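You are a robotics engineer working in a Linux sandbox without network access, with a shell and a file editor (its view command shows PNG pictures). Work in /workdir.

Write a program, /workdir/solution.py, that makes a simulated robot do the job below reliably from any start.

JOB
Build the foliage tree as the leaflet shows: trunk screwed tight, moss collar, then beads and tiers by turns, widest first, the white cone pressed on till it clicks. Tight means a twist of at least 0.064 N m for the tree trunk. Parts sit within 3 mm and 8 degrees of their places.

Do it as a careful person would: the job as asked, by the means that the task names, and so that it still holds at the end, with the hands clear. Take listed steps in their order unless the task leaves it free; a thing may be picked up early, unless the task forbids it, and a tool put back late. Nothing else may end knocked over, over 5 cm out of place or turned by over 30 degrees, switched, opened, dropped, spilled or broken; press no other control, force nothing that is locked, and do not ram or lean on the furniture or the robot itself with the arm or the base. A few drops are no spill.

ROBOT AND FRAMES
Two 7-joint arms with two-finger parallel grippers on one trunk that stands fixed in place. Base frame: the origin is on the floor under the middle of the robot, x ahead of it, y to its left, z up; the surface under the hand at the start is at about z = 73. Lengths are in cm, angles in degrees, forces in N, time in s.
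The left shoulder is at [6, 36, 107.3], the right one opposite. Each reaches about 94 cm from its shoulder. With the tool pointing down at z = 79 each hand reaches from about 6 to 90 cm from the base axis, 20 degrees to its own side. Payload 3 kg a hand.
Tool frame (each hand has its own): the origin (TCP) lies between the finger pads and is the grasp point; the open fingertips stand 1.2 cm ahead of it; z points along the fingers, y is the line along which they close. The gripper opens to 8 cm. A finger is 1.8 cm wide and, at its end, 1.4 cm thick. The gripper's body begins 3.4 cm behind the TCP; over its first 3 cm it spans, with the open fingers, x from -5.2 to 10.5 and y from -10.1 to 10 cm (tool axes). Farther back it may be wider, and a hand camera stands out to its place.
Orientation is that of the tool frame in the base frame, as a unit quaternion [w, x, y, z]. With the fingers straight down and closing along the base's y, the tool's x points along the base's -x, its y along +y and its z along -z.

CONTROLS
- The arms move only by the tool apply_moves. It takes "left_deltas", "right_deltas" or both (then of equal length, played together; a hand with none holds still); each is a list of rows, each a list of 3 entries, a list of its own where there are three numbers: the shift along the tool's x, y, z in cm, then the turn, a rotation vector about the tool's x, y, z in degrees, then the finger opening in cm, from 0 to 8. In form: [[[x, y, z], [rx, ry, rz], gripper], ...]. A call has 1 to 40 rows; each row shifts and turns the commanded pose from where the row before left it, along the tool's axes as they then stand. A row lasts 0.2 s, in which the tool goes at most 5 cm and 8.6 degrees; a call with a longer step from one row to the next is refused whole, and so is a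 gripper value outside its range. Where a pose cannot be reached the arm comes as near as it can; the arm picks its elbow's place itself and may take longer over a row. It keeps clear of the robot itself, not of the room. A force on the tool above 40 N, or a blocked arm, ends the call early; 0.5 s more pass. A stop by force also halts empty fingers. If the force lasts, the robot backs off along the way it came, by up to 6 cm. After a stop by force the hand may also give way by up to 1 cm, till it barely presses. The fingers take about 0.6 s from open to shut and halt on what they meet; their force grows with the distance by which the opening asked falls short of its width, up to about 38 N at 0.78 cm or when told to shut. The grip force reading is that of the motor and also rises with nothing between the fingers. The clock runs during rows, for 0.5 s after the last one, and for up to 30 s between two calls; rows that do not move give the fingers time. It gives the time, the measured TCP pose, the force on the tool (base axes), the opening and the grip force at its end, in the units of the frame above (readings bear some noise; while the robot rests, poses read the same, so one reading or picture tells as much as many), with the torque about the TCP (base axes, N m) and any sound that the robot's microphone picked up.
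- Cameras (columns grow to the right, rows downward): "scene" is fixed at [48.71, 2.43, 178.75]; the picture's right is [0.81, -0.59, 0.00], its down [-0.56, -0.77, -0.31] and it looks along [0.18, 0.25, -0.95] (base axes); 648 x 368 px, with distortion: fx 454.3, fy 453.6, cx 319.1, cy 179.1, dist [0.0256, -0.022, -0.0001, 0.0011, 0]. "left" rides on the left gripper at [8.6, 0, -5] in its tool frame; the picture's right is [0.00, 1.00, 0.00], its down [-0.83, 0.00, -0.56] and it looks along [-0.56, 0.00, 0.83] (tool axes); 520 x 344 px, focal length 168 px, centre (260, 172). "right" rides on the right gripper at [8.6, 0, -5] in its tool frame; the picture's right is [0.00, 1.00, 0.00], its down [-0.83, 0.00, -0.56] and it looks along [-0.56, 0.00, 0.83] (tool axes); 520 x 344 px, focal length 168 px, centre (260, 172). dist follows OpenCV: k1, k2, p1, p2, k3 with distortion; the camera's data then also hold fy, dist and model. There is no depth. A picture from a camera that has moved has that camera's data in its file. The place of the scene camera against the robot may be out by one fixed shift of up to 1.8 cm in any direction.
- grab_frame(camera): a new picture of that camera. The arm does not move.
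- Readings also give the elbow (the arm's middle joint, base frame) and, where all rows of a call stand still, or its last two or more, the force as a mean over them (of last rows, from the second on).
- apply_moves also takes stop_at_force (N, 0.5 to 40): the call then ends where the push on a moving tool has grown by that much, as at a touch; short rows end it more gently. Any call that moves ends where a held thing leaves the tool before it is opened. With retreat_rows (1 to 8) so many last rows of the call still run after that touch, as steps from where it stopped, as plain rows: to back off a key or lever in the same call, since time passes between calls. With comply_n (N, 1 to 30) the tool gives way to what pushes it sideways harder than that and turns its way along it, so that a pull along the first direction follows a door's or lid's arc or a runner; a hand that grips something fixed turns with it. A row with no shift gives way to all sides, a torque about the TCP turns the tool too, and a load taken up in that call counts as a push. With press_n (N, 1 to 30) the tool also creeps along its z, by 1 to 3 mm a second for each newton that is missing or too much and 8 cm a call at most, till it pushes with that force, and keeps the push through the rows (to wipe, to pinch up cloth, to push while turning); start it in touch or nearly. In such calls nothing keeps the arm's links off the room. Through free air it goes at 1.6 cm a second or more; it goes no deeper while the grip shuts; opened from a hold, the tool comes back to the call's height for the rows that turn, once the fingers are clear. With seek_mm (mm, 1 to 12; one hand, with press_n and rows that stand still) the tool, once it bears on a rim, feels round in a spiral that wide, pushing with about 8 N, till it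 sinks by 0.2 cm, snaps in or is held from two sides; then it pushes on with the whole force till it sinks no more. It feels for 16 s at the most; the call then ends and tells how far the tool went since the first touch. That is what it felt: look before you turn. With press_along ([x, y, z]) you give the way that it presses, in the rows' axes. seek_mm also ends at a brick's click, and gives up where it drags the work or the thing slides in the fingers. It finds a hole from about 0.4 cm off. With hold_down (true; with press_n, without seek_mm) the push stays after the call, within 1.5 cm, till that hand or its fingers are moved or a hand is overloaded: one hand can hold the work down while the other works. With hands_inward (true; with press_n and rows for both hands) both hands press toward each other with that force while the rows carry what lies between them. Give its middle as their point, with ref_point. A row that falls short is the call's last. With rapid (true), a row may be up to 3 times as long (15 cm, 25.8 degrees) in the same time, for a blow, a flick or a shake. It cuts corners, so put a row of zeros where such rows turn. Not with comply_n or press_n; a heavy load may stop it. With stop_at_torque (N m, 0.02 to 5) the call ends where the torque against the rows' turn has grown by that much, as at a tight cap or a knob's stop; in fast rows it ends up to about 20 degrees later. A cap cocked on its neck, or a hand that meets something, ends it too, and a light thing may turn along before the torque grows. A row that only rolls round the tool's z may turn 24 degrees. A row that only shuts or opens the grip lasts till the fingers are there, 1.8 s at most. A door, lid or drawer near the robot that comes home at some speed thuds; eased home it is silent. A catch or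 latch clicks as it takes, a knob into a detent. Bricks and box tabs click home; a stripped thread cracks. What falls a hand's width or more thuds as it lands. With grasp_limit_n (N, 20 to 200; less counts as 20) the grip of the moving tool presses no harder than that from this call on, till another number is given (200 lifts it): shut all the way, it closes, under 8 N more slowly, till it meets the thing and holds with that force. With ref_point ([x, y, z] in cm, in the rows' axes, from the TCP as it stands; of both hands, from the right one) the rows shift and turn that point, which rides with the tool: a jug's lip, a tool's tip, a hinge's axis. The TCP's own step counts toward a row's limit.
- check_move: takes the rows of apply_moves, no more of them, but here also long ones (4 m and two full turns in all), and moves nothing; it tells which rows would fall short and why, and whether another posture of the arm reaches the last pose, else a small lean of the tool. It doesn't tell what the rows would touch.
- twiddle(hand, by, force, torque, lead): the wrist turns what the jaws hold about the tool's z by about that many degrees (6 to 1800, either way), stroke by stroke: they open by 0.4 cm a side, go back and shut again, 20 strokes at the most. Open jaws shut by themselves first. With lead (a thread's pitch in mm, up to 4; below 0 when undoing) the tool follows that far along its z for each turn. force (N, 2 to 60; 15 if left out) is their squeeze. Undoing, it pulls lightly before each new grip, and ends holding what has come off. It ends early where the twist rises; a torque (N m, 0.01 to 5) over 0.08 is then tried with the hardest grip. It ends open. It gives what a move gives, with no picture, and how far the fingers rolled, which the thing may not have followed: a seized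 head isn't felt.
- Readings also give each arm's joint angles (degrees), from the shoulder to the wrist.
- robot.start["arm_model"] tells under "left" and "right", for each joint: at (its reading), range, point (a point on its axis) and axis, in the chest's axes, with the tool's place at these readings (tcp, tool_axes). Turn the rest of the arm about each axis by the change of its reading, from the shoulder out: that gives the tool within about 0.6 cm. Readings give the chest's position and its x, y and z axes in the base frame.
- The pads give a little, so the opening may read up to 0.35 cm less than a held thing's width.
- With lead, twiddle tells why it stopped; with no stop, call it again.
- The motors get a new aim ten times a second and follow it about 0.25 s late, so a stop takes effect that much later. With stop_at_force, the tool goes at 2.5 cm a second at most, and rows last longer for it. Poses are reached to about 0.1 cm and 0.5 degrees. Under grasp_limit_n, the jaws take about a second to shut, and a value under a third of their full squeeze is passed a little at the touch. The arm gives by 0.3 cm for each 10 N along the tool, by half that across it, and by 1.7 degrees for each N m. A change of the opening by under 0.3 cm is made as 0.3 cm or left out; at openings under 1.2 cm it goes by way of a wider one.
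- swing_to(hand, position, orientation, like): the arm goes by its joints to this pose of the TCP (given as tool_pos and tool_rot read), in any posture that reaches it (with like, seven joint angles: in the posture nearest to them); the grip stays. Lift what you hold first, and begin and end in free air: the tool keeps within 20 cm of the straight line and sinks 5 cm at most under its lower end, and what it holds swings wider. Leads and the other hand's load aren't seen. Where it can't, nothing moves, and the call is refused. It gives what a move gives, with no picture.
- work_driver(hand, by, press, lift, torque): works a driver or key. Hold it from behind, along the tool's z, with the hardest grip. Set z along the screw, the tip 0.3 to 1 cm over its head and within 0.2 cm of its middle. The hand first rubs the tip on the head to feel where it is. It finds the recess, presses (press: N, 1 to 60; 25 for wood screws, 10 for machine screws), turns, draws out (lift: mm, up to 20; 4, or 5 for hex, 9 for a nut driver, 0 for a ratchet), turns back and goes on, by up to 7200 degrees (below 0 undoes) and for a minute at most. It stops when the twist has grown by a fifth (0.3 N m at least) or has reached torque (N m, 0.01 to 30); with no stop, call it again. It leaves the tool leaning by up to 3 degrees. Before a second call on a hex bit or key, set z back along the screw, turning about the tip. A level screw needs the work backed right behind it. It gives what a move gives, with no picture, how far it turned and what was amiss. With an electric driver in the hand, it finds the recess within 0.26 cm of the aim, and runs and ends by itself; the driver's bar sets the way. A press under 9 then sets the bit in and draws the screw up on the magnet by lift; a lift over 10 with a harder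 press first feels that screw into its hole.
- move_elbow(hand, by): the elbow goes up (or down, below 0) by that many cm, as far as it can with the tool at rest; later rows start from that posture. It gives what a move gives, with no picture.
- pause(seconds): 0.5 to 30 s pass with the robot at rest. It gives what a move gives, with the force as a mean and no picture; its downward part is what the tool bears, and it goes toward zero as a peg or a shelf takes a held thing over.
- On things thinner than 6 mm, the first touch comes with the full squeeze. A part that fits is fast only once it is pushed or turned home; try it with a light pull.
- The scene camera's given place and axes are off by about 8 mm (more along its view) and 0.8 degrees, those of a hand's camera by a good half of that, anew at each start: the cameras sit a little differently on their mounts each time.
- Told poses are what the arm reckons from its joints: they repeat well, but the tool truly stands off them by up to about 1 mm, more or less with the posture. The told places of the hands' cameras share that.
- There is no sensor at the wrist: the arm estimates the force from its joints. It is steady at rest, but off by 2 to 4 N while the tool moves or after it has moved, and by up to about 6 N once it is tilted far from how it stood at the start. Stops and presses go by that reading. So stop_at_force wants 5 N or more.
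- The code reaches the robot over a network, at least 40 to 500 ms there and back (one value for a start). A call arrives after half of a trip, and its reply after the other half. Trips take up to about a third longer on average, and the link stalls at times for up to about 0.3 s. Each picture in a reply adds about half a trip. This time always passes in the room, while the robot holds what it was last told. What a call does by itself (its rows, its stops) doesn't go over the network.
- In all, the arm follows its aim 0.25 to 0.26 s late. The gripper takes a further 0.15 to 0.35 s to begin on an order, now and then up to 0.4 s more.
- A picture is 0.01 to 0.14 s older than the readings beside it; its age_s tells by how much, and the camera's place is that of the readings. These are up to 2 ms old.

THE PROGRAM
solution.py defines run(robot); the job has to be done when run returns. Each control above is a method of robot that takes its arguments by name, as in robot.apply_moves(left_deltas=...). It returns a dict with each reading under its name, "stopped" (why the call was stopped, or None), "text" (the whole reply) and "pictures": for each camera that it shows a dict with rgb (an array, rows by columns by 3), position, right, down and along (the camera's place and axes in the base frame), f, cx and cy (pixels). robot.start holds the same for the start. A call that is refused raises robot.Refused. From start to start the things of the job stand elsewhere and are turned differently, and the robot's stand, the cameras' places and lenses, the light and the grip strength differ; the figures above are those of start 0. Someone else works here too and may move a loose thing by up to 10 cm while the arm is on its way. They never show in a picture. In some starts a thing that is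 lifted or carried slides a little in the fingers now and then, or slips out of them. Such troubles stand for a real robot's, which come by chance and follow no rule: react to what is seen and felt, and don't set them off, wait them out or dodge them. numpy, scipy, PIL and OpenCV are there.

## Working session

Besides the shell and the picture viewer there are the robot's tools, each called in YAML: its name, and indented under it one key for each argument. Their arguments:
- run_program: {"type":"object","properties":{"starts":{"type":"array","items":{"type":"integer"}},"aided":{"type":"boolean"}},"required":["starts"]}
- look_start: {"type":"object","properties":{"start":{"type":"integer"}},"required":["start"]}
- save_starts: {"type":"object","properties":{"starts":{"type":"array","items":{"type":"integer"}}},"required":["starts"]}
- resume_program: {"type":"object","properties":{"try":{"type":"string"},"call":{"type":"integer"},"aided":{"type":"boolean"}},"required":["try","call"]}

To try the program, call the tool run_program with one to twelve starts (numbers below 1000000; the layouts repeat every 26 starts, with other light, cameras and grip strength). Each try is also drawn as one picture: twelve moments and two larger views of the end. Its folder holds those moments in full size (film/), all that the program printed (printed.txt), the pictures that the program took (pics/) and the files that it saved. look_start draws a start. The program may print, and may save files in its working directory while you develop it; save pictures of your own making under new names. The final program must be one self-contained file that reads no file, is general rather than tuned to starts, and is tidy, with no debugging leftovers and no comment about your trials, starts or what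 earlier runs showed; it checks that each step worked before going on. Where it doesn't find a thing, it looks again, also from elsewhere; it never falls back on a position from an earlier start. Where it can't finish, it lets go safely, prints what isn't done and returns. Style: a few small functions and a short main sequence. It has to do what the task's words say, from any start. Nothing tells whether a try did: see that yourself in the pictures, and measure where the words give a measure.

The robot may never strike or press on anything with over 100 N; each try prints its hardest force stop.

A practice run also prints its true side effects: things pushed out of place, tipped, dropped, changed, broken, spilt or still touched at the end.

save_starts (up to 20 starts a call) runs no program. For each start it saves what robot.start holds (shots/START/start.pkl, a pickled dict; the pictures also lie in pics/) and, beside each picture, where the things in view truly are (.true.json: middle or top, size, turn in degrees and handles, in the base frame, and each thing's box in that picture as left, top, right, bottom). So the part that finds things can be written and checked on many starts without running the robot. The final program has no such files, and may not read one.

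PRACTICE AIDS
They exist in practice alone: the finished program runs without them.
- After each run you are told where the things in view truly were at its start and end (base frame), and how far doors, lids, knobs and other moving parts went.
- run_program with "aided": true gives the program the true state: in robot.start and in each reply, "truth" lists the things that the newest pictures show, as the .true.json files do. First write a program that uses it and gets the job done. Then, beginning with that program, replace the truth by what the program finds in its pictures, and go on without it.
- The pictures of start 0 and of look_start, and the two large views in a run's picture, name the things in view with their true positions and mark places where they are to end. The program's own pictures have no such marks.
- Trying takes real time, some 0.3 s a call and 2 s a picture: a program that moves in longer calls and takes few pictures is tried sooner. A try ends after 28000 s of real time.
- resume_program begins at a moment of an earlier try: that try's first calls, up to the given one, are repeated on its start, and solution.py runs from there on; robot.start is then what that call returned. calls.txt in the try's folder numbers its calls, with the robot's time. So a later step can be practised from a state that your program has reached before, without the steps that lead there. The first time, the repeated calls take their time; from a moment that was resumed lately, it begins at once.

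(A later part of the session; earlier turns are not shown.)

View /workdir/pics/leaf.png

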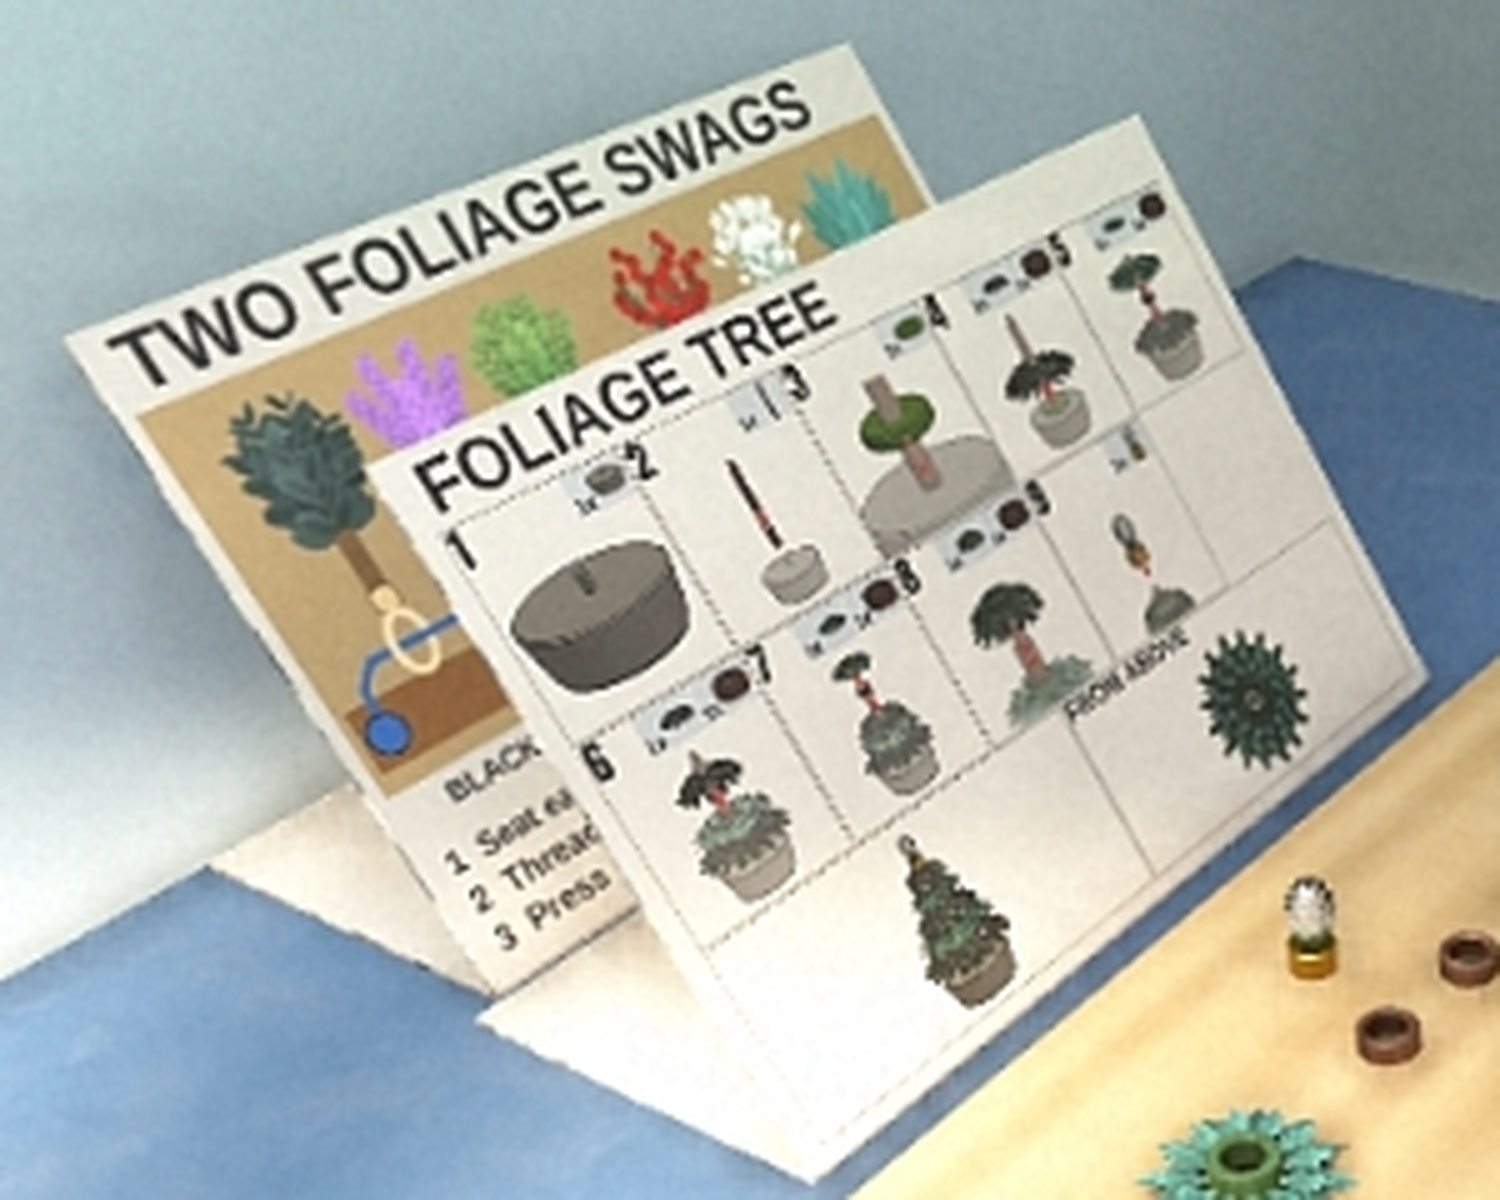

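View /workdir/pics/m1.png

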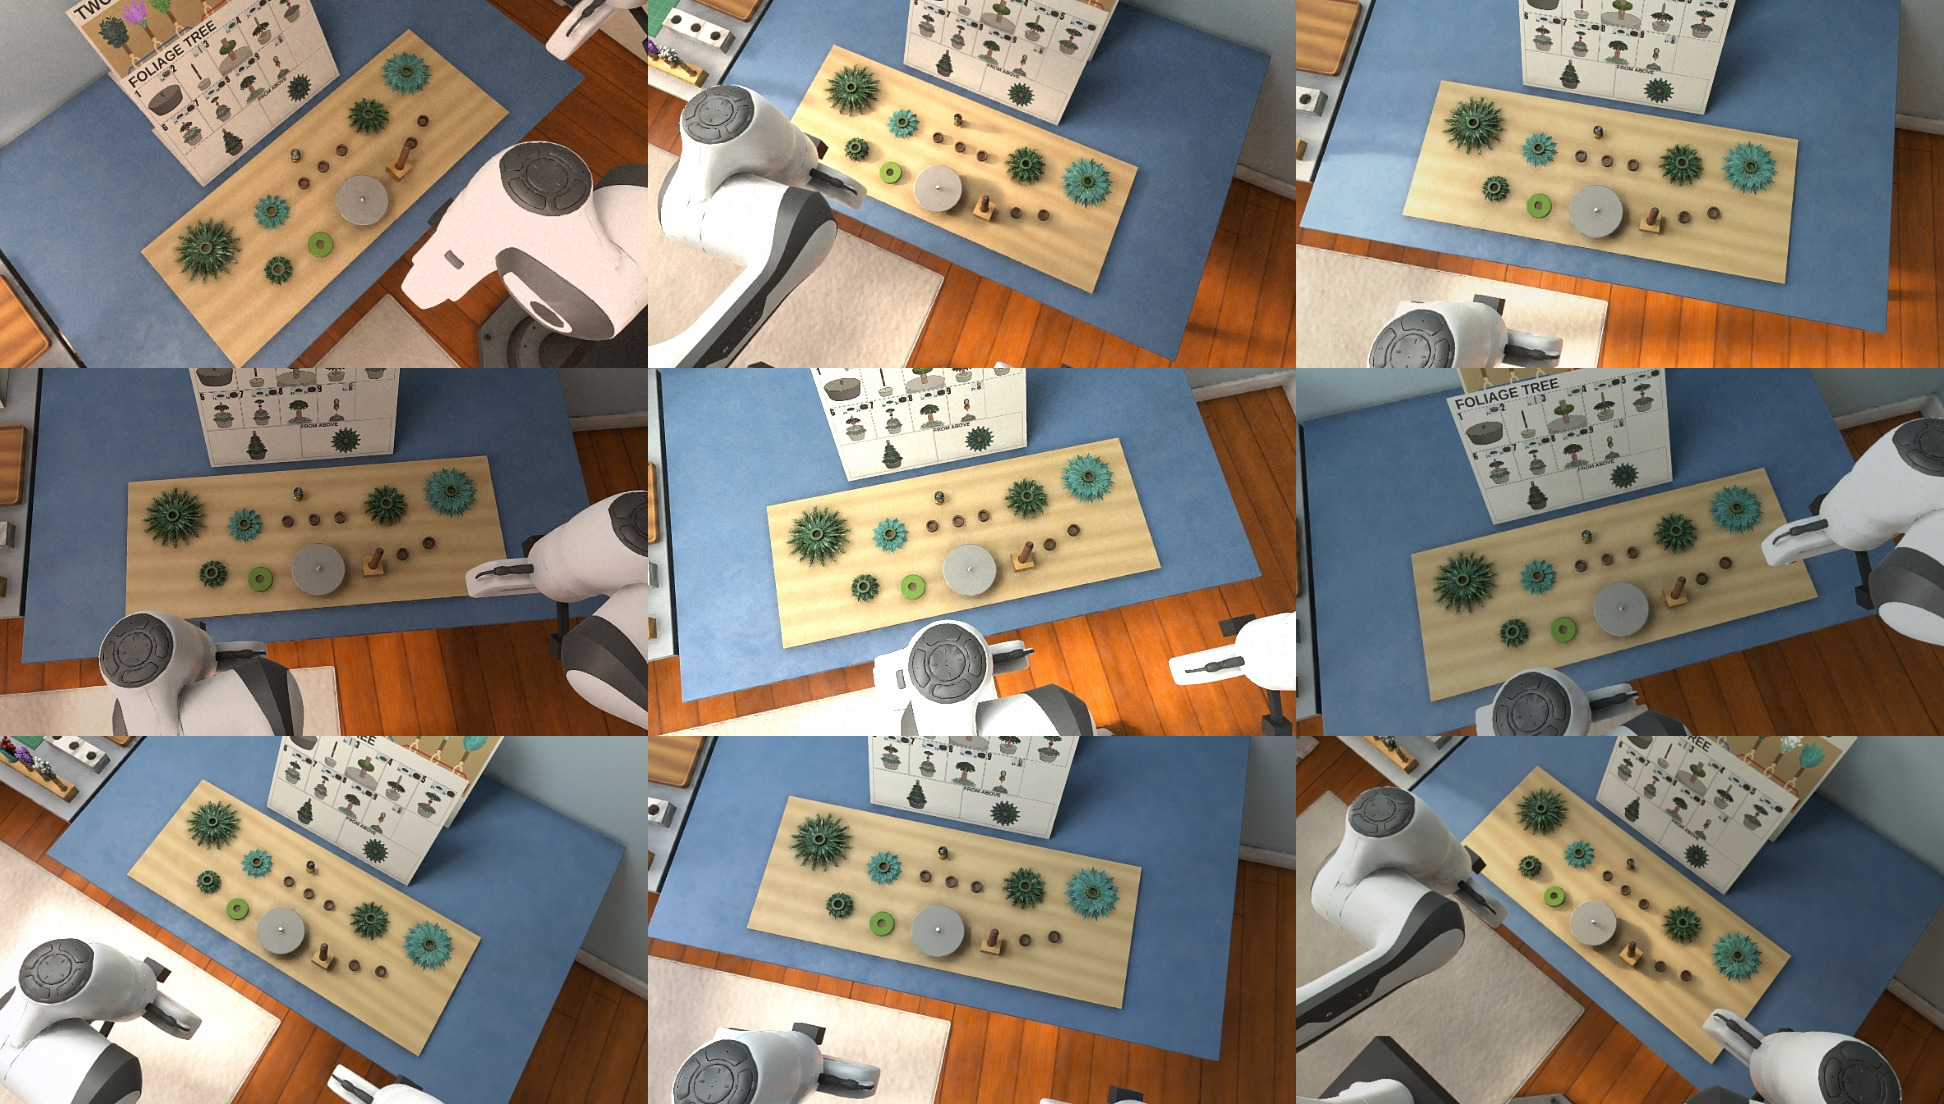

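```bash
mkdir -p /workdir/dev; cd /workdir; cat > dev/lib0.py <<'EOF'
import numpy as np, pickle, time
from scipy.spatial.transform import Rotation as Rot
np.set_printoptions(precision=2, suppress=True, linewidth=200)
def q2R(q): return Rot.from_quat([q[1],q[2],q[3],q[0]]).as_matrix()
def R2q(R):
    x,y,z,w=Rot.from_matrix(R).as_quat(); return [w,x,y,z]
DOWN=np.diag([-1.,1,-1])
def ori(yaw=0,tilt=0):
    # tilt>0: fingers lean outward (towards heading yaw)
    return Rot.from_euler('z',yaw,degrees=True).as_matrix()@Rot.from_euler('y',-tilt,degrees=True).as_matrix()@DOWN
class Arm:
    def __init__(s,robot,hand):
        s.r=robot; s.h=hand; s.last=robot.start; s.g=8.0 if robot.start[hand+'_finger_gap']>7.5 else 0.0
    @property
    def p(s): return np.array(s.last[s.h+'_tool_pos'])
    @property
    def R(s): return q2R(s.last[s.h+'_tool_rot'])
    def rows(s,p,R,step=4.5,astep=8.0,g=None):
        g=s.g if g is None else g
        p0,R0=s.p,s.R
        rv=Rot.from_matrix(R0.T@R).as_rotvec()
        n=int(max(1,np.ceil(np.linalg.norm(p-p0)/step),np.ceil(np.degrees(np.linalg.norm(rv))/astep)))
        out=[]
        for i in range(n):
            Ri=R0@Rot.from_rotvec(rv*i/n).as_matrix()
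            out.append([(Ri.T@(p-p0)/n).tolist(),np.degrees(rv/n).tolist(),g])
        return out
    def go(s,p,R=None,g=None,step=4.5,astep=8.0,say=True,**kw):
        p=np.array(p,float); R=s.R if R is None else R
        if g is not None: s.g=g
        rows=s.rows(p,R,step,astep)
        for i in range(0,len(rows),40):
            s.last=s.r.apply_moves(**{s.h+'_deltas':rows[i:i+40]},**kw)
            if s.last['stopped']: break
        if say: s.say(p,R)
        return s.last
    def say(s,p=None,R=None):
        L=s.last;h=s.h
        e='' if p is None else f'err {s.p-p} {np.degrees(Rot.from_matrix(R.T@s.R).as_rotvec())}'
        print(f"t={L['clock']:.1f} {h} p={s.p} {e} F={L[h+'_force']} M={L[h+'_moment']} gap={L[h+'_finger_gap']} gf={L[h+'_grasp_force']} q={L[h+'_joint angles']} stop={L['stopped']}")
    def grip(s,g,n=1,**kw):
        s.g=g
        s.last=s.r.apply_moves(**{s.h+'_deltas':[[[0,0,0],[0,0,0],g]]*n},**kw); s.say(); return s.last
    def snap(s,name,cam=None):
        cam=cam or s.h
        r=s.r.grab_frame(camera=cam)
        pickle.dump(r,open(name+'.pkl','wb'))
        return r
EOF
cat > dev/e1.py <<'EOF'
def run(robot):
    L=Arm(robot,'left'); Rr=Arm(robot,'right')
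    r=L.go([62,30,105],ori()); print(r.keys(), r['text'], list(r['pictures']))
    r=L.snap('a0'); print(r.keys(), r['text'])
    L.go([66,40,100],ori())
    L.go([67.2,40,80],ori()); L.snap('a1')
    L.go([67.2,40,100],ori())
    L.go([67.7,16,100],ori())
    L.go([67.7,16,90.5],ori()); L.snap('a2')
    L.go([67.7,16,100],ori())
    L.go([67.7,27.5,100],ori())
    L.go([67.7,27.5,95],ori(40))
    L.go([67.7,27.5,81.5],ori(40)); L.snap('a3')
    L.go([67.7,27.5,95],ori(40))
    L.go([79.7,42.7,90],ori(10,10))
    L.go([79.7,42.7,78.5],ori(10,10)); L.snap('a4')
    L.go([82.7,58,85],ori(16,20))
    L.go([82.7,58,79],ori(16,20)); L.snap('a5')
    L.go([82.7,58,85],ori(16,30))
    L.go([82.7,58,80],ori(16,45)); L.snap('a6'); L.snap('a6s','scene')
    L.go([82.7,58,90],ori(16,25))
    L.go([85.4,30.5,90],ori(0,25))
    L.go([85.4,30.5,81],ori(0,25)); L.snap('a7')
    L.go([80,30.5,100],ori(0,15))
    print(robot.check_move(left_deltas=L.rows(np.array([83.7,-3.5,76]),ori(-27,35),20,20))['text'])
    print(robot.check_move(right_deltas=Rr.rows(np.array([83.7,-3.5,76]),ori(22,25),20,20)))
EOF
cat dev/lib0.py dev/e1.py > solution.py
```

```text
(no output)
```

run_program:
  starts: [1]
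  aided: true

```text
start 1: the program ran to its end; ended at 39 s after 32 calls; force stops 0; side effects: none; picture: runs/004_start1/film.png
truly, at the start (base frame, cm): moss collar middle [67.2, 40.0, 74.6], turned -90.0 degrees; spacer bead middle [79.7, 33.3, 74.7], turned -90.0 degrees; widest tier middle [82.7, 58.0, 75.2], turned -90.0 degrees; spacer bead middle [79.6, 27.5, 74.7], turned -90.0 degrees; wide tier middle [83.7, -3.5, 74.9], turned -90.0 degrees; spacer bead middle [79.7, 21.7, 74.7], turned -90.0 degrees; middle tier middle [81.7, 11.3, 75.2], turned -90.0 degrees; spacer bead middle [70.2, 9.0, 74.7], turned -90.0 degrees; narrow tier middle [79.7, 42.7, 74.9], turned -90.0 degrees; spacer bead middle [72.3, 3.0, 74.7], turned -90.0 degrees; narrowest tier middle [69.2, 50.0, 75.2], turned -90.0 degrees; tree trunk middle [67.7, 16.0, 81.7], turned -90.0 degrees; white cone topper middle [85.4, 30.5, 76.2], turned -90.0 degrees; concrete tree base middle [67.7, 27.5, 76.8], turned -90.0 degrees
truly, at the end (base frame, cm): moss collar middle [67.2, 40.0, 74.6], turned -90.0 degrees; spacer bead middle [79.7, 33.3, 74.7], turned -90.0 degrees; widest tier middle [82.7, 58.0, 75.2], turned -90.0 degrees; spacer bead middle [79.6, 27.5, 74.7], turned -90.0 degrees; wide tier middle [83.7, -3.5, 74.9], turned -90.0 degrees; spacer bead middle [79.7, 21.7, 74.7], turned -90.0 degrees; middle tier middle [81.7, 11.3, 75.2], turned -90.0 degrees; spacer bead middle [70.2, 9.0, 74.7], turned -90.0 degrees; narrow tier middle [79.7, 42.7, 74.9], turned -90.0 degrees; spacer bead middle [72.3, 3.0, 74.7], turned -90.0 degrees; narrowest tier middle [69.2, 50.0, 75.2], turned -90.0 degrees; tree trunk middle [67.7, 16.0, 81.7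], turned -90.0 degrees; white cone topper middle [85.4, 30.5, 76.2], turned -90.0 degrees; tree board middle [76.2, 27.5, 75.0], turned -90.0 degrees; concrete tree base middle [67.7, 27.5, 76.8], turned -90.0 degrees; tree leaflet middle [104.3, 28.9, 86.3], turned -90.0 degrees
, -4.1, 18.1, 8.1] stop=None
t=38.7 left p=[80.03 30.54 99.99] err [ 0.03  0.04 -0.01] [ 0.11 -0.06 -0.01] F=[0.2, -0.1, -2.1] M=[0.09, 0.06, -0.03] gap=7.99 gf=0.1 q=[3.3, 30.6, 1.3, 90.3, -2.4, 44.1, 5.8] stop=None
every row is in reach
{'stopped': None, 'text': 'every row is in reach', 'every row is in reach': '', 'truth': [{'name': 'moss collar', 'centre': [67.2, 40.0, 74.6], 'size': [5.4, 5.4, 1.0], 'yaw': -90.0, 'tilt': 0, 'foot_top_z': [74.1, 75.1]}, {'name': 'spacer bead', 'centre': [79.7, 33.3, 74.7], 'size': [2.6, 2.6, 1.2], 'yaw': -90.0, 'tilt': 0, 'foot_top_z': [74.1, 75.3]}, {'name': 'widest tier', 'centre': [82.7, 58.0, 75.2], 'size': [15.0, 15.0, 2.3], 'yaw': -90.0, 'tilt': 0, 'foot_top_z': [74.1, 76.4]}, {'name': 'spacer bead', 'centre': [79.6, 27.5, 74.7], 'size': [2.6, 2.6, 1.2], 'yaw': -90.0, 'tilt': 0, 'foot_top_z': [74.1, 75.3]}, {'name': 'wide tier', 'centre': [83.7, -3.5, 74.9], 'size': [12.8, 12.8, 1.7], 'yaw': -90.0, 'tilt': 0, 'foot_top_z': [74.1, 75.8]}, {'name': 'spacer bead', 'centre': [79.7, 21.7, 74.7], 'size': [2.6, 2.6, 1.2], 'yaw': -90.0, 'tilt': 0, 'foot_top_z': [74.1, 75.3]}, {'name': 'middle tier', 'centre': [81.7, 11.3, 75.2], 'size': [10.6, 10.6, 2.3], 'yaw': -90.0, 'tilt': 0, 'foot_top_z': [74.1, 76.4]}, {'name': 'spacer bead', 'centre': [70.2, 9.0, 74.7], 'size': [2.6, 2.6, 1.2], 'yaw': -90.0, 'tilt': 0, 'foot_top_z': [74.1, 75.3]}, {'name': 'narrow tier', 'centre': [79.7, 42.7, 74.9], 'size': [8.6, 8.6, 1.7], 'yaw': -90.0, 'tilt': 0, 'foot_top_z': [74.1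, 75.8]}, {'name': 'spacer bead', 'centre': [72.3, 3.0, 74.7], 'size': [2.6, 2.6, 1.2], 'yaw': -90.0, 'tilt': 0, 'foot_top_z': [74.1, 75.3]}, {'name': 'narrowest tier', 'centre': [69.2, 50.0, 75.2], 'size': [6.6, 6.6, 2.2], 'yaw': -90.0, 'tilt': 0, 'foot_top_z': [74.1, 76.3]}, {'name': 'tree trunk', 'centre': [67.7, 16.0, 81.7], 'size': [1.6, 1.6, 15.2], 'yaw': -90.0, 'tilt': 0, 'foot_top_z': [74.1, 89.2]}, {'name': 'white cone topper', 'centre': [85.4, 30.5, 76.2], 'size': [2.1, 2.1, 4.2], 'yaw': -90.0, 'tilt': 0, 'foot_top_z': [74.1, 78.3]}, {'name': 'tree board', 'centre': [76.2, 27.5, 75.0], 'size': [82.0, 32.0, 4.1], 'yaw': -90.0, 'tilt': 0, 'foot_top_z': [73.0, 77.1]}, {'name': 'concrete tree base', 'centre': [67.7, 27.5, 76.8], 'size': [11.2, 11.2, 5.4], 'yaw': -90.0, 'tilt': 0, 'foot_top_z': [74.1, 79.5]}, {'name': 'tree leaflet', 'centre': [104.3, 28.9, 86.3], 'size': [42.0, 19.3, 26.5], 'yaw': -90.0, 'tilt': 0, 'foot_top_z': [73.0, 99.5]}], 'pictures': {}}
```

```bash
cd /workdir; ls runs/004_start1 runs/004_start1/*/; cut -c1-260 runs/004_start1/printed.txt; head -5 runs/004_start1/calls.txt
```

```text
runs/004_start1:
a0.pkl
a1.pkl
a2.pkl
a3.pkl
a4.pkl
a5.pkl
a6.pkl
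a6s.pkl
a7.pkl
calls.txt
film
film.png
pics
printed.txt
solution.py

runs/004_start1/film/:
00_0s.png
01_5s.png
02_5s.png
03_11s.png
04_16s.png
05_21s.png
06_21s.png
07_26s.png
08_30s.png
09_36s.png
10_36s.png
11_39s.png

runs/004_start1/pics/:
000_left.json
000_left.png
000_right.json
000_right.png
000_scene.json
000_scene.png
002_left.json
002_left.png
006_left.json
006_left.png
011_left.json
011_left.png
017_left.json
017_left.png
022_left.json
022_left.png
025_left.json
025_left.png
029_left.json
029_left.png
030_scene.json
030_scene.png
035_left.json
035_left.png
t=1.7 left p=[ 62.01  29.97 104.99] err [ 0.01 -0.03 -0.01] [0.   0.23 0.  ] F=[-0.7, 0.4, -2.0] M=[0.05, -0.05, -0.04] gap=7.99 gf=0.1 q=[3.4, 4.0, 2.8, 116.8, -0.2, 59.4, 6.3] stop=None
dict_keys(['stopped', 'text', 'clock', 'left_tool_pos', 'left_tool_rot', 'left_force', 'left_moment', 'left_finger_gap', 'left_grasp_force', 'left_joint angles', 'left_elbow', 'right_tool_pos', 'right_tool_rot', 'right_force', 'right_moment', 'right_finger_gap
left_tool_pos: [62.01, 29.97, 104.99]
left_tool_rot: [-0.002, 0.0, 1.0, 0.0]
left_force: [-0.7, 0.4, -2.0]
left_moment: [0.05, -0.05, -0.04]
left_finger_gap: 7.99
left_grasp_force: 0.1
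left_joint angles: [3.4, 4.0, 2.8, 116.8, -0.2, 59.4, 6.3]
left_elbow: [16.4, 34.97, 138.31]
right_tool_pos: [48.39, -2.99, 105.14]
right_tool_rot: [0.001, 0.0, 1.0, 0.0]
right_force: [-0.2, -0.7, -0.1]
right_moment: [-0.01, 0.15, -0.11]
right_finger_gap: 7.99
right_grasp_force: 0.1
right_joint angles: [29.5, -0.6, 8.4, 122.3, 0.1, 58.2, 37.8]
right_elbow: [12.2, -31.1, 139.02]
left joints allow a turn about the tool's z of: [210.0, -110.0]
chest position: [-0.01, -0.01, 107.31]
chest axes: [[1.0, -0.0001, 0.0002], [0.0001, 1.0, 0.0], [-0.0002, 0.0, 1.0]] []
dict_keys(['stopped', 'text', 'taken', 'truth', 'pictures']) taken
t=3.5 left p=[ 66.01  40.04 100.05] err [0.01 0.04 0.05] [0.11 0.11 0.11] F=[-1.3, 0.0, -1.5] M=[-0.03, -0.15, -0.05] gap=7.99 gf=0.0 q=[-2.5, 13.3, -1.5, 112.0, 0.6, 54.8, -4.4] stop=None
t=5.2 left p=[67.34 39.93 80.06] err [ 0.14 -0.07  0.06] [ 0.   -0.23  0.  ] F=[-1.1, 1.4, 0.5] M=[-0.05, 0.0, -0.05] gap=7.99 gf=0.0 q=[-2.6, 34.9, -1.1, 112.2, 1.1, 32.7, -4.4] stop=None
t=7.5 left p=[67.1  40.04 99.92] err [-0.1   0.04 -0.08] [ 0.   -0.23  0.  ] F=[0.5, 0.8, -2.1] M=[0.11, 0.19, -0.08] gap=7.99 gf=0.1 q=[-2.4, 14.9, -1.5, 109.9, 0.4, 55.1, -4.1] stop=None
t=9.4 left p=[67.74 15.92 99.99] err [ 0.04 -0.08 -0.01] [-0.23 -0.11 -0.11] F=[0.4, 1.4, -2.1] M=[-0.01, 0.18, 0.01] gap=7.99 gf=0.0 q=[12.8, 21.3, 5.9, 100.4, -2.8, 58.4, 19.8] stop=None
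t=10.8 left p=[67.66 16.05 90.59] err [-0.04  0.05  0.09] [0.   0.34 0.  ] F=[-2.0, 0.5, -1.8] M=[0.0, -0.18, 0.0] gap=7.99 gf=0.1 q=[12.9, 28.5, 5.5, 104.1, -3.4, 47.9, 20.0] stop=None
t=12.6 left p=[67.69 16.02 99.95] err [-0.01  0.02 -0.05] [0.11 0.   0.  ] F=[0.0, 0.3, -0.7] M=[0.15, 0.1, -0.04] gap=7.99 gf=0.1 q=[12.7, 21.1, 5.9, 100.8, -2.4, 58.2, 19.5] stop=None
t=13.9 left p=[67.68 27.48 99.94] err [-0.02 -0.02 -0.06] [0.23 0.   0.  ] F=[-0.6, 0.4, -1.9] M=[0.16, 0.02, 0.07] gap=7.99 gf=0.2 q=[5.2, 16.7, 2.8, 107.3, -0.6, 56.0, 8.2] stop=None
t=16.0 left p=[67.72 27.51 94.99] err [ 0.02  0.01 -0.01] [0.   0.   0.01] F=[-1.4, 1.2, -1.0] M=[-0.04, -0.05, -0.06] gap=7.99 gf=0.0 q=[9.9, 20.4, -2.2, 109.6, 1.0, 50.0, 47.2] stop=None
t=17.6 left p=[67.66 27.51 81.53] err [-0.04  0.01  0.03] [0.   0.   0.12] F=[-0.5, 0.5, -1.8] M=[0.04, 0.08, -0.01] gap=7.99 gf=0.1 q=[9.7, 34.1, -1.9, 110.7, 1.8, 35.2, 46.5] stop=None
t=19.3 left p=[67.72 27.49 95.01] err [ 0.02 -0.01  0.01] [ 0.04 -0.11  0.01] F=[-0.2, 1.1, -0.9] M=[-0.15, -0.01, -0.07] gap=7.99 gf=0.1 q=[10.3, 20.4, -2.6, 109.6, 1.1, 49.9, 47.1] stop=None
t=21.1 left p=[79.71 42.7  89.99] err [ 0.01  0.   -0.01] [-0.19  0.43  0.12] F=[-1.0, -1.0, -1.7] M=[0.16, -0.05, -0.03] gap=7.99 gf=0.1 q=[-4.8, 40.0, -0.2, 88.3, -1.2, 42.2, 5.8] stop=None
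t=22.7 left p=[79.77 42.73 78.59] err [0.07 0.03 0.09] [-0.16 -0.26 -0.24] F=[-0.9, -0.8, -1.6] M=[0.21, -0.13, -0.1] gap=7.99 gf=0.0 q=[-4.7, 51.7, -0.5, 86.4, -1.2, 31.7, 6.2] stop=None
t=24.7 left p=[82.71 57.89 84.88] err [ 0.01 -0.11 -0.12] [ 0.06 -0.01  0.22] F=[1.0, -1.6, -1.6] M=[0.14, 0.13, -0.02] gap=7.99 gf=0.0 q=[-15.4, 52.1, -0.7, 78.8, 1.2, 29.1, -0.9] stop=None
t=26.0 left p=[82.71 58.03 79.02] err [0.01 0.03 0.02] [ 0.18 -0.08 -0.49] F=[-1.6, 0.2, -1.8] M=[0.13, -0.07, 0.04] gap=7.99 gf=0.0 q=[-15.5, 58.8, -0.6, 75.9, 1.5, 25.1, -0.6] stop=None
t=27.6 left p=[82.64 58.04 84.92] err [-0.06  0.04 -0.08] [0.11 0.17 0.03] F=[-1.2, -2.3, -2.5] M=[0.34, -0.05, 0.18] gap=7.99 gf=0.0 q=[-15.5, 50.5, -0.5, 86.6, 1.6, 13.1, -1.2] stop=None
t=28.9 left p=[82.71 58.05 80.05] err [0.01 0.05 0.05] [-0.3  -0.32  0.3 ] F=[1.1, 0.3, -2.2] M=[0.05, 0.04, -0.09] gap=7.99 gf=0.0 q=[-15.3, 59.2, -0.6, 88.4, 1.6, -12.9, -1.3] stop=None
t=31.1 left p=[82.7  58.02 89.96] err [ 0.    0.02 -0.04] [ 0.12  0.06 -0.04] F=[-1.0, -1.3, -2.2] M=[0.19, -0.09, 0.01] gap=7.99 gf=0.1 q=[-15.3, 45.7, -0.8, 84.3, 1.5, 25.0, -0.9] stop=None
t=34.0 left p=[85.38 30.67 90.09] err [-0.02  0.17  0.09] [ 0.05 -0.07  0.22] F=[-1.7, -0.1, -0.3] M=[0.08, -0.02, 0.03] gap=7.99 gf=0.0 q=[3.8, 45.2, 0.1, 85.2, -4.1, 24.6, 6.9] stop=None
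t=36.4 left p=[85.34 30.28 80.88] err [-0.06 -0.22 -0.12] [-0.05  0.04 -0.22] F=[1.0, -1.5, -2.6] M=[0.13, 0.01, 0.06] gap=7.99 gf=0.1 q=[4.5, 55.3, -0.6, 81.7, -4.1, 18.1, 8.1] stop=None
t=38.7 left p=[80.03 30.54 99.99] err [ 0.03  0.04 -0.01] [ 0.11 -0.06 -0.01] F=[0.2, -0.1, -2.1] M=[0.09, 0.06, -0.03] gap=7.99 gf=0.1 q=[3.3, 30.6, 1.3, 90.3, -2.4, 44.1, 5.8] stop=None
every row is in reach
{'stopped': None, 'text': 'every row is in reach', 'every row is in reach': '', 'truth': [{'name': 'moss collar', 'centre': [67.2, 40.0, 74.6], 'size': [5.4, 5.4, 1.0], 'yaw': -90.0, 'tilt': 0, 'foot_top_z': [74.1, 75.1]}, {'name': 'spacer bead', 'centre': [79
1 1.7 s apply_moves
2 1.9 s grab_frame
3 3.5 s apply_moves
4 5.2 s apply_moves
5 5.5 s grab_frame
```

View /workdir/runs/004_start1/film.png

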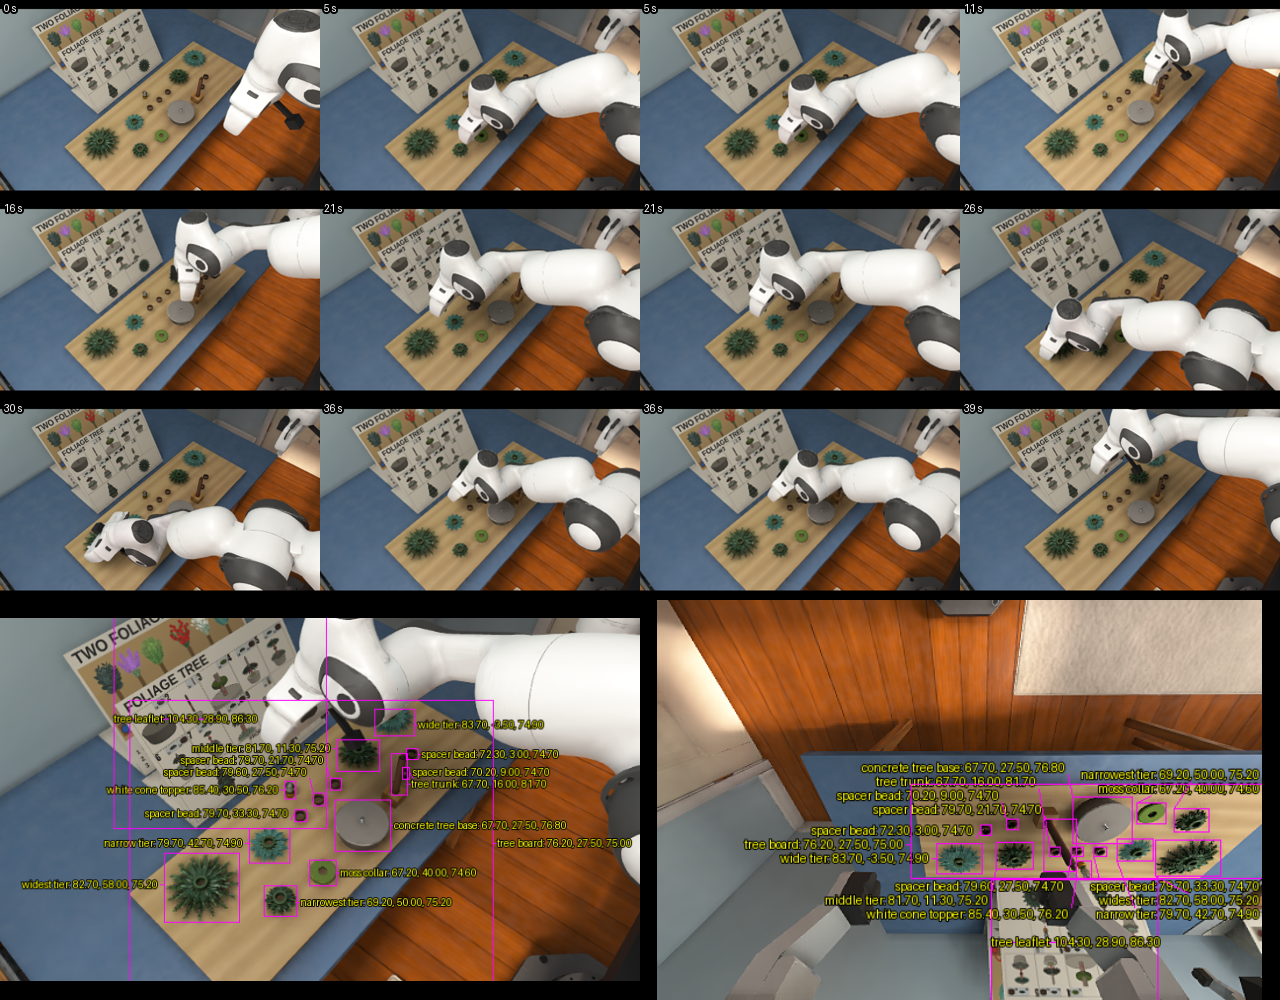

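```bash
cd /workdir; cat > dev/mont.py <<'EOF'
import sys,pickle
from PIL import Image, ImageDraw
import numpy as np
def load(f):
    if f.endswith('.pkl'):
        d=pickle.load(open(f,'rb')); d=d.get('pictures',{'x':d})
        return Image.fromarray(list(d.values())[0]['rgb'])
    return Image.open(f).convert('RGB')
def mont(ims,cols,out,labels=None):
    w=max(i.width for i in ims);h=max(i.height for i in ims)
    W=Image.new('RGB',(w*min(cols,len(ims)),h*((len(ims)+cols-1)//cols)))
    for k,im in enumerate(ims):
        im=im.copy()
        if labels: ImageDraw.Draw(im).text((3,2),labels[k],fill=(255,255,0))
        W.paste(im,((k%cols)*w,(k//cols)*h))
    W.save(out)
if __name__=='__main__':
    # mont.py out cols scale crop|- files
    out,cols,sc,crop=sys.argv[1:5]; fs=sys.argv[5:]
    ims=[]
    for f in fs:
        im=load(f)
        if crop!='-': im=im.crop(tuple(map(int,crop.split(','))))
        ims.append(im.resize((int(im.width*float(sc)),int(im.height*float(sc))),Image.BICUBIC))
    mont(ims,int(cols),out,[f.split('/')[-1][:-4] for f in fs])
EOF
python3 dev/mont.py pics/v.png 3 1.6 100,50,420,300 runs/004_start1/a{1,2,3,4,5,7}.pkl; python3 -c "
import pickle
d=pickle.load(open('/workdir/runs/004_start1/a1.pkl','rb'));print(d['text'],{k:v for k,v in d['pictures']['left'].items() if k!='rgb'})"
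```

```text
taken {'position': array([58.53, 39.86, 85.01]), 'right': array([-5.e-04,  1.e+00,  5.e-04]), 'down': array([8.252e-01, 1.000e-04, 5.648e-01]), 'along': array([ 5.648e-01,  7.000e-04, -8.252e-01]), 'f': 167.9, 'cx': 260.0, 'cy': 172.0, 'age_s': 0.024}
```

View /workdir/pics/v.png

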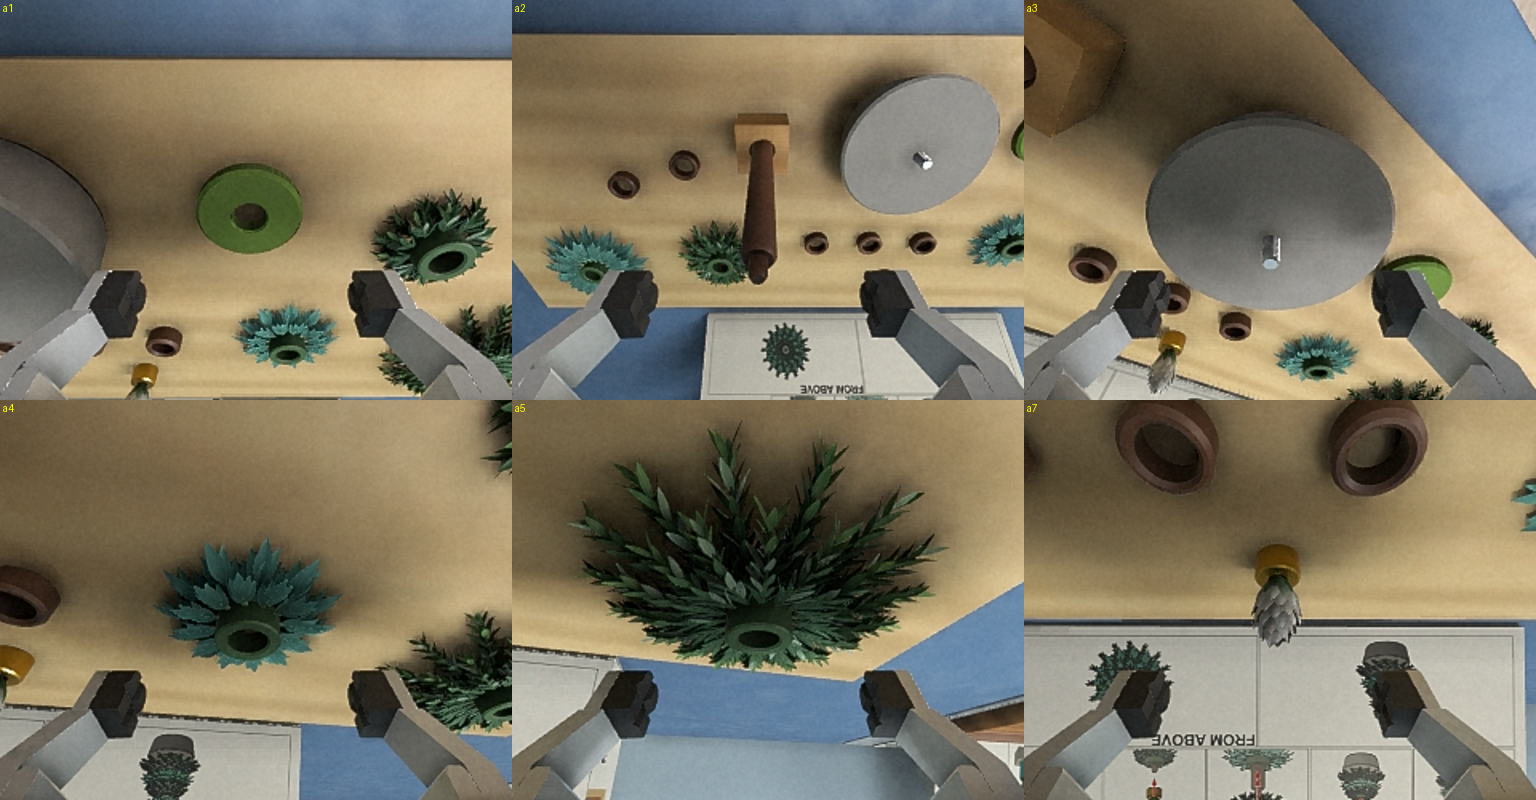

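```bash
cd /workdir; cat >> dev/lib0.py <<'EOF'
    def fine(s,p,R=None,n=2):
        R=s.R if R is None else R
        s.go(p,R,say=False)
        for i in range(n):
            if np.linalg.norm(s.p-p)<0.04: break
            s.go(p,R,say=False)
        s.say(np.array(p),R)
    def call(s,f,**kw):
        r=getattr(s.r,f)(**kw); s.last=r
        print(f,kw,'\n   ',[l for l in r['text'].split('\n') if not l.startswith(('left_','right_','chest','clock','truth'))]); s.say(); return r
def truth(r,*names):
    for t in r.get('truth',[]):
        if any(n in t['name'] for n in names): print('   T',t['name'],t['centre'],'yaw',t['yaw'],'tilt',t['tilt'],t['foot_top_z'])
EOF
cat > dev/e2.py <<'EOF'
def run(robot):
    L=Arm(robot,'left'); Rr=Arm(robot,'right')
    Rr.go([58,-6,100],ori(60,10))
    Rr.go([62,0,92],ori(70,25))
    L.go([67.7,16,100],ori(),g=4)
    L.fine([67.7,16,92],ori())
    L.fine([67.7,16,86.7],ori()); Rr.snap('b0')
    L.grip(0); L.snap('b1')
    L.go([67.7,16,93.5],ori(),step=2); truth(Rr.snap('b2'),'trunk')
    L.fine([67.7,27.5,93.],ori()); truth(Rr.snap('b3'),'trunk'); L.snap('b4')
    L.go([67.7,27.5,90.],ori(),step=0.2,stop_at_force=5); truth(Rr.snap('b5'),'trunk')
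    L.call('pause',seconds=0.5)
    for i in range(3):
        r=L.call('twiddle',hand='left',by=1800,force=15,torque=0.08,lead=1.25)
        truth(Rr.snap('b6'),'trunk','base')
        if r['stopped']: break
    L.snap('b7')
EOF
cat dev/lib0.py dev/e2.py > solution.py
```

```text
(no output)
```

run_program:
  starts: [1]
  aided: true

```text
start 1: the program ran to its end; ended at 96 s after 25 calls; force stops 0; side effects: none; picture: runs/005_start1/film.png
truly, at the start (base frame, cm): moss collar middle [67.2, 40.0, 74.6], turned -90.0 degrees; spacer bead middle [79.7, 33.3, 74.7], turned -90.0 degrees; widest tier middle [82.7, 58.0, 75.2], turned -90.0 degrees; spacer bead middle [79.6, 27.5, 74.7], turned -90.0 degrees; wide tier middle [83.7, -3.5, 74.9], turned -90.0 degrees; spacer bead middle [79.7, 21.7, 74.7], turned -90.0 degrees; middle tier middle [81.7, 11.3, 75.2], turned -90.0 degrees; spacer bead middle [70.2, 9.0, 74.7], turned -90.0 degrees; narrow tier middle [79.7, 42.7, 74.9], turned -90.0 degrees; spacer bead middle [72.3, 3.0, 74.7], turned -90.0 degrees; narrowest tier middle [69.2, 50.0, 75.2], turned -90.0 degrees; tree trunk middle [67.7, 16.0, 81.7], turned -90.0 degrees; white cone topper middle [85.4, 30.5, 76.2], turned -90.0 degrees; concrete tree base middle [67.7, 27.5, 76.8], turned -90.0 degrees
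truly, at the end (base frame, cm): moss collar middle [67.2, 40.0, 74.6], turned -90.0 degrees; spacer bead middle [79.7, 33.3, 74.7], turned -90.0 degrees; widest tier middle [82.7, 58.0, 75.2], turned -90.0 degrees; spacer bead middle [79.6, 27.5, 74.7], turned -90.0 degrees; wide tier middle [83.7, -3.5, 74.9], turned -90.0 degrees; spacer bead middle [79.7, 21.7, 74.7], turned -90.0 degrees; middle tier middle [81.7, 11.3, 75.2], turned -90.0 degrees; spacer bead middle [70.2, 9.0, 74.7], turned -90.0 degrees; narrow tier middle [79.7, 42.7, 74.9], turned -90.0 degrees; spacer bead middle [72.3, 3.0, 74.7], turned -90.0 degrees; narrowest tier middle [69.2, 50.0, 75.2], turned -90.0 degrees; tree trunk middle [67.7, 27.5, 85.7], turned -80.0 degrees; white cone topper middle [85.4, 30.5, 76.2], turned -90.0 degrees; concrete tree base middle [67.7, 27.5, 76.8], turned -90.0 degrees; tree board middle [76.2, 27.5, 75.0], turned -90.0 degrees; tree leaflet middle [104.3, 28.9, 86.3], turned -90.0 degrees
 -0.04 91.99] err [-0.01 -0.04 -0.01] [-0.25 -0.06  0.49] F=[-0.5, -1.0, 0.1] M=[0.11, 0.04, -0.28] gap=7.99 gf=0.0 q=[15.4, 25.4, 17.1, 114.9, 23.0, 23.2, -59.7] stop=None
t=6.2 left p=[ 67.7   15.97 100.04] err [ 0.   -0.03  0.04] [-0.11  0.23  0.  ] F=[-0.2, 0.7, -0.8] M=[0.09, -0.01, -0.03] gap=4.0 gf=0.1 q=[9.9, 21.4, 9.2, 100.2, -3.9, 58.9, 20.5] stop=None
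t=9.4 left p=[67.69 16.06 91.98] err [-0.01  0.06 -0.02] [0. 0. 0.] F=[-1.9, 1.1, -0.3] M=[0.1, -0.08, 0.0] gap=4.0 gf=0.1 q=[10.3, 27.2, 8.4, 104.2, -5.1, 49.0, 21.1] stop=None
t=12.8 left p=[67.77 16.06 86.7 ] err [0.07 0.06 0.  ] [0.34 0.23 0.  ] F=[-2.0, 0.6, -0.8] M=[0.07, -0.2, 0.03] gap=4.0 gf=0.0 q=[10.5, 32.4, 8.0, 104.5, -5.6, 43.6, 21.2] stop=None
t=14.7 left p=[67.73 16.06 86.71]  F=[-1.4, 1.0, -0.3] M=[0.07, -0.15, 0.0] gap=1.53 gf=27.9 q=[10.5, 32.3, 8.0, 104.6, -5.6, 43.5, 21.3] stop=None
t=16.6 left p=[67.68 15.95 93.53] err [-0.02 -0.05  0.03] [-0.34 -0.11  0.  ] F=[-1.6, 0.2, -2.7] M=[0.08, -0.14, 0.0] gap=1.53 gf=27.9 q=[10.5, 25.9, 8.3, 103.6, -5.1, 50.8, 21.2] stop=None
   T tree trunk [67.7, 16.0, 88.5] yaw -90.0 tilt 0 [80.9, 96.1]
t=20.5 left p=[67.72 27.54 92.96] err [ 0.02  0.04 -0.04] [ 0.11  0.11 -0.23] F=[0.1, 0.7, -1.0] M=[-0.04, 0.08, -0.06] gap=1.53 gf=28.1 q=[2.3, 22.3, 5.9, 110.1, -2.8, 47.8, 9.9] stop=None
   T tree trunk [67.7, 27.5, 88.0] yaw -90.0 tilt 0 [80.4, 95.5]
t=24.4 left p=[67.71 27.54 91.11] err [0.01 0.04 1.11] [ 0.    0.11 -0.23] F=[-0.4, -0.7, -1.7] M=[0.17, -0.14, 0.1] gap=1.53 gf=27.4 q=[2.4, 24.0, 5.7, 110.6, -3.2, 45.6, 10.1] stop=stopped in row 11 (left hand): the force on the tool changed by as much as was asked; the commanded pose now lies on the row's line, as far along as the tool got
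   T tree trunk [67.7, 27.5, 86.1] yaw -90.0 tilt 0 [78.5, 93.7]
pause {'seconds': 0.5} 
    []
t=26.0 left p=[67.71 27.54 91.11]  F=[-0.1, -0.7, -1.7] M=[0.16, -0.12, 0.1] gap=1.53 gf=28.0 q=[2.4, 24.0, 5.7, 110.6, -3.2, 45.6, 10.1] stop=None
twiddle {'hand': 'left', 'by': 1800, 'force': 15, 'torque': 0.08, 'lead': 1.25} 
    ['fingers rolled: 1056.0', 'strokes: 8', 'stopped: the twist at the wrist rose to the torque asked for']
t=95.3 left p=[67.65 27.48 90.7 ]  F=[-0.5, 0.0, -1.7] M=[0.18, 0.08, 0.07] gap=2.56 gf=0.1 q=[-12.1, 25.8, 21.3, 110.6, -13.3, 45.8, -97.8] stop=the twist at the wrist rose to the torque asked for
   T tree trunk [67.7, 27.5, 85.7] yaw -80.0 tilt 0 [78.1, 93.3]
   T concrete tree base [67.7, 27.5, 76.8] yaw -90.0 tilt 0 [74.1, 79.5]
```

```bash
cd /workdir; python3 dev/mont.py pics/v.png 3 1.25 60,0,460,344 runs/005_start1/b{0,3,6,1,4,7}.pkl
```

```text
(no output)
```

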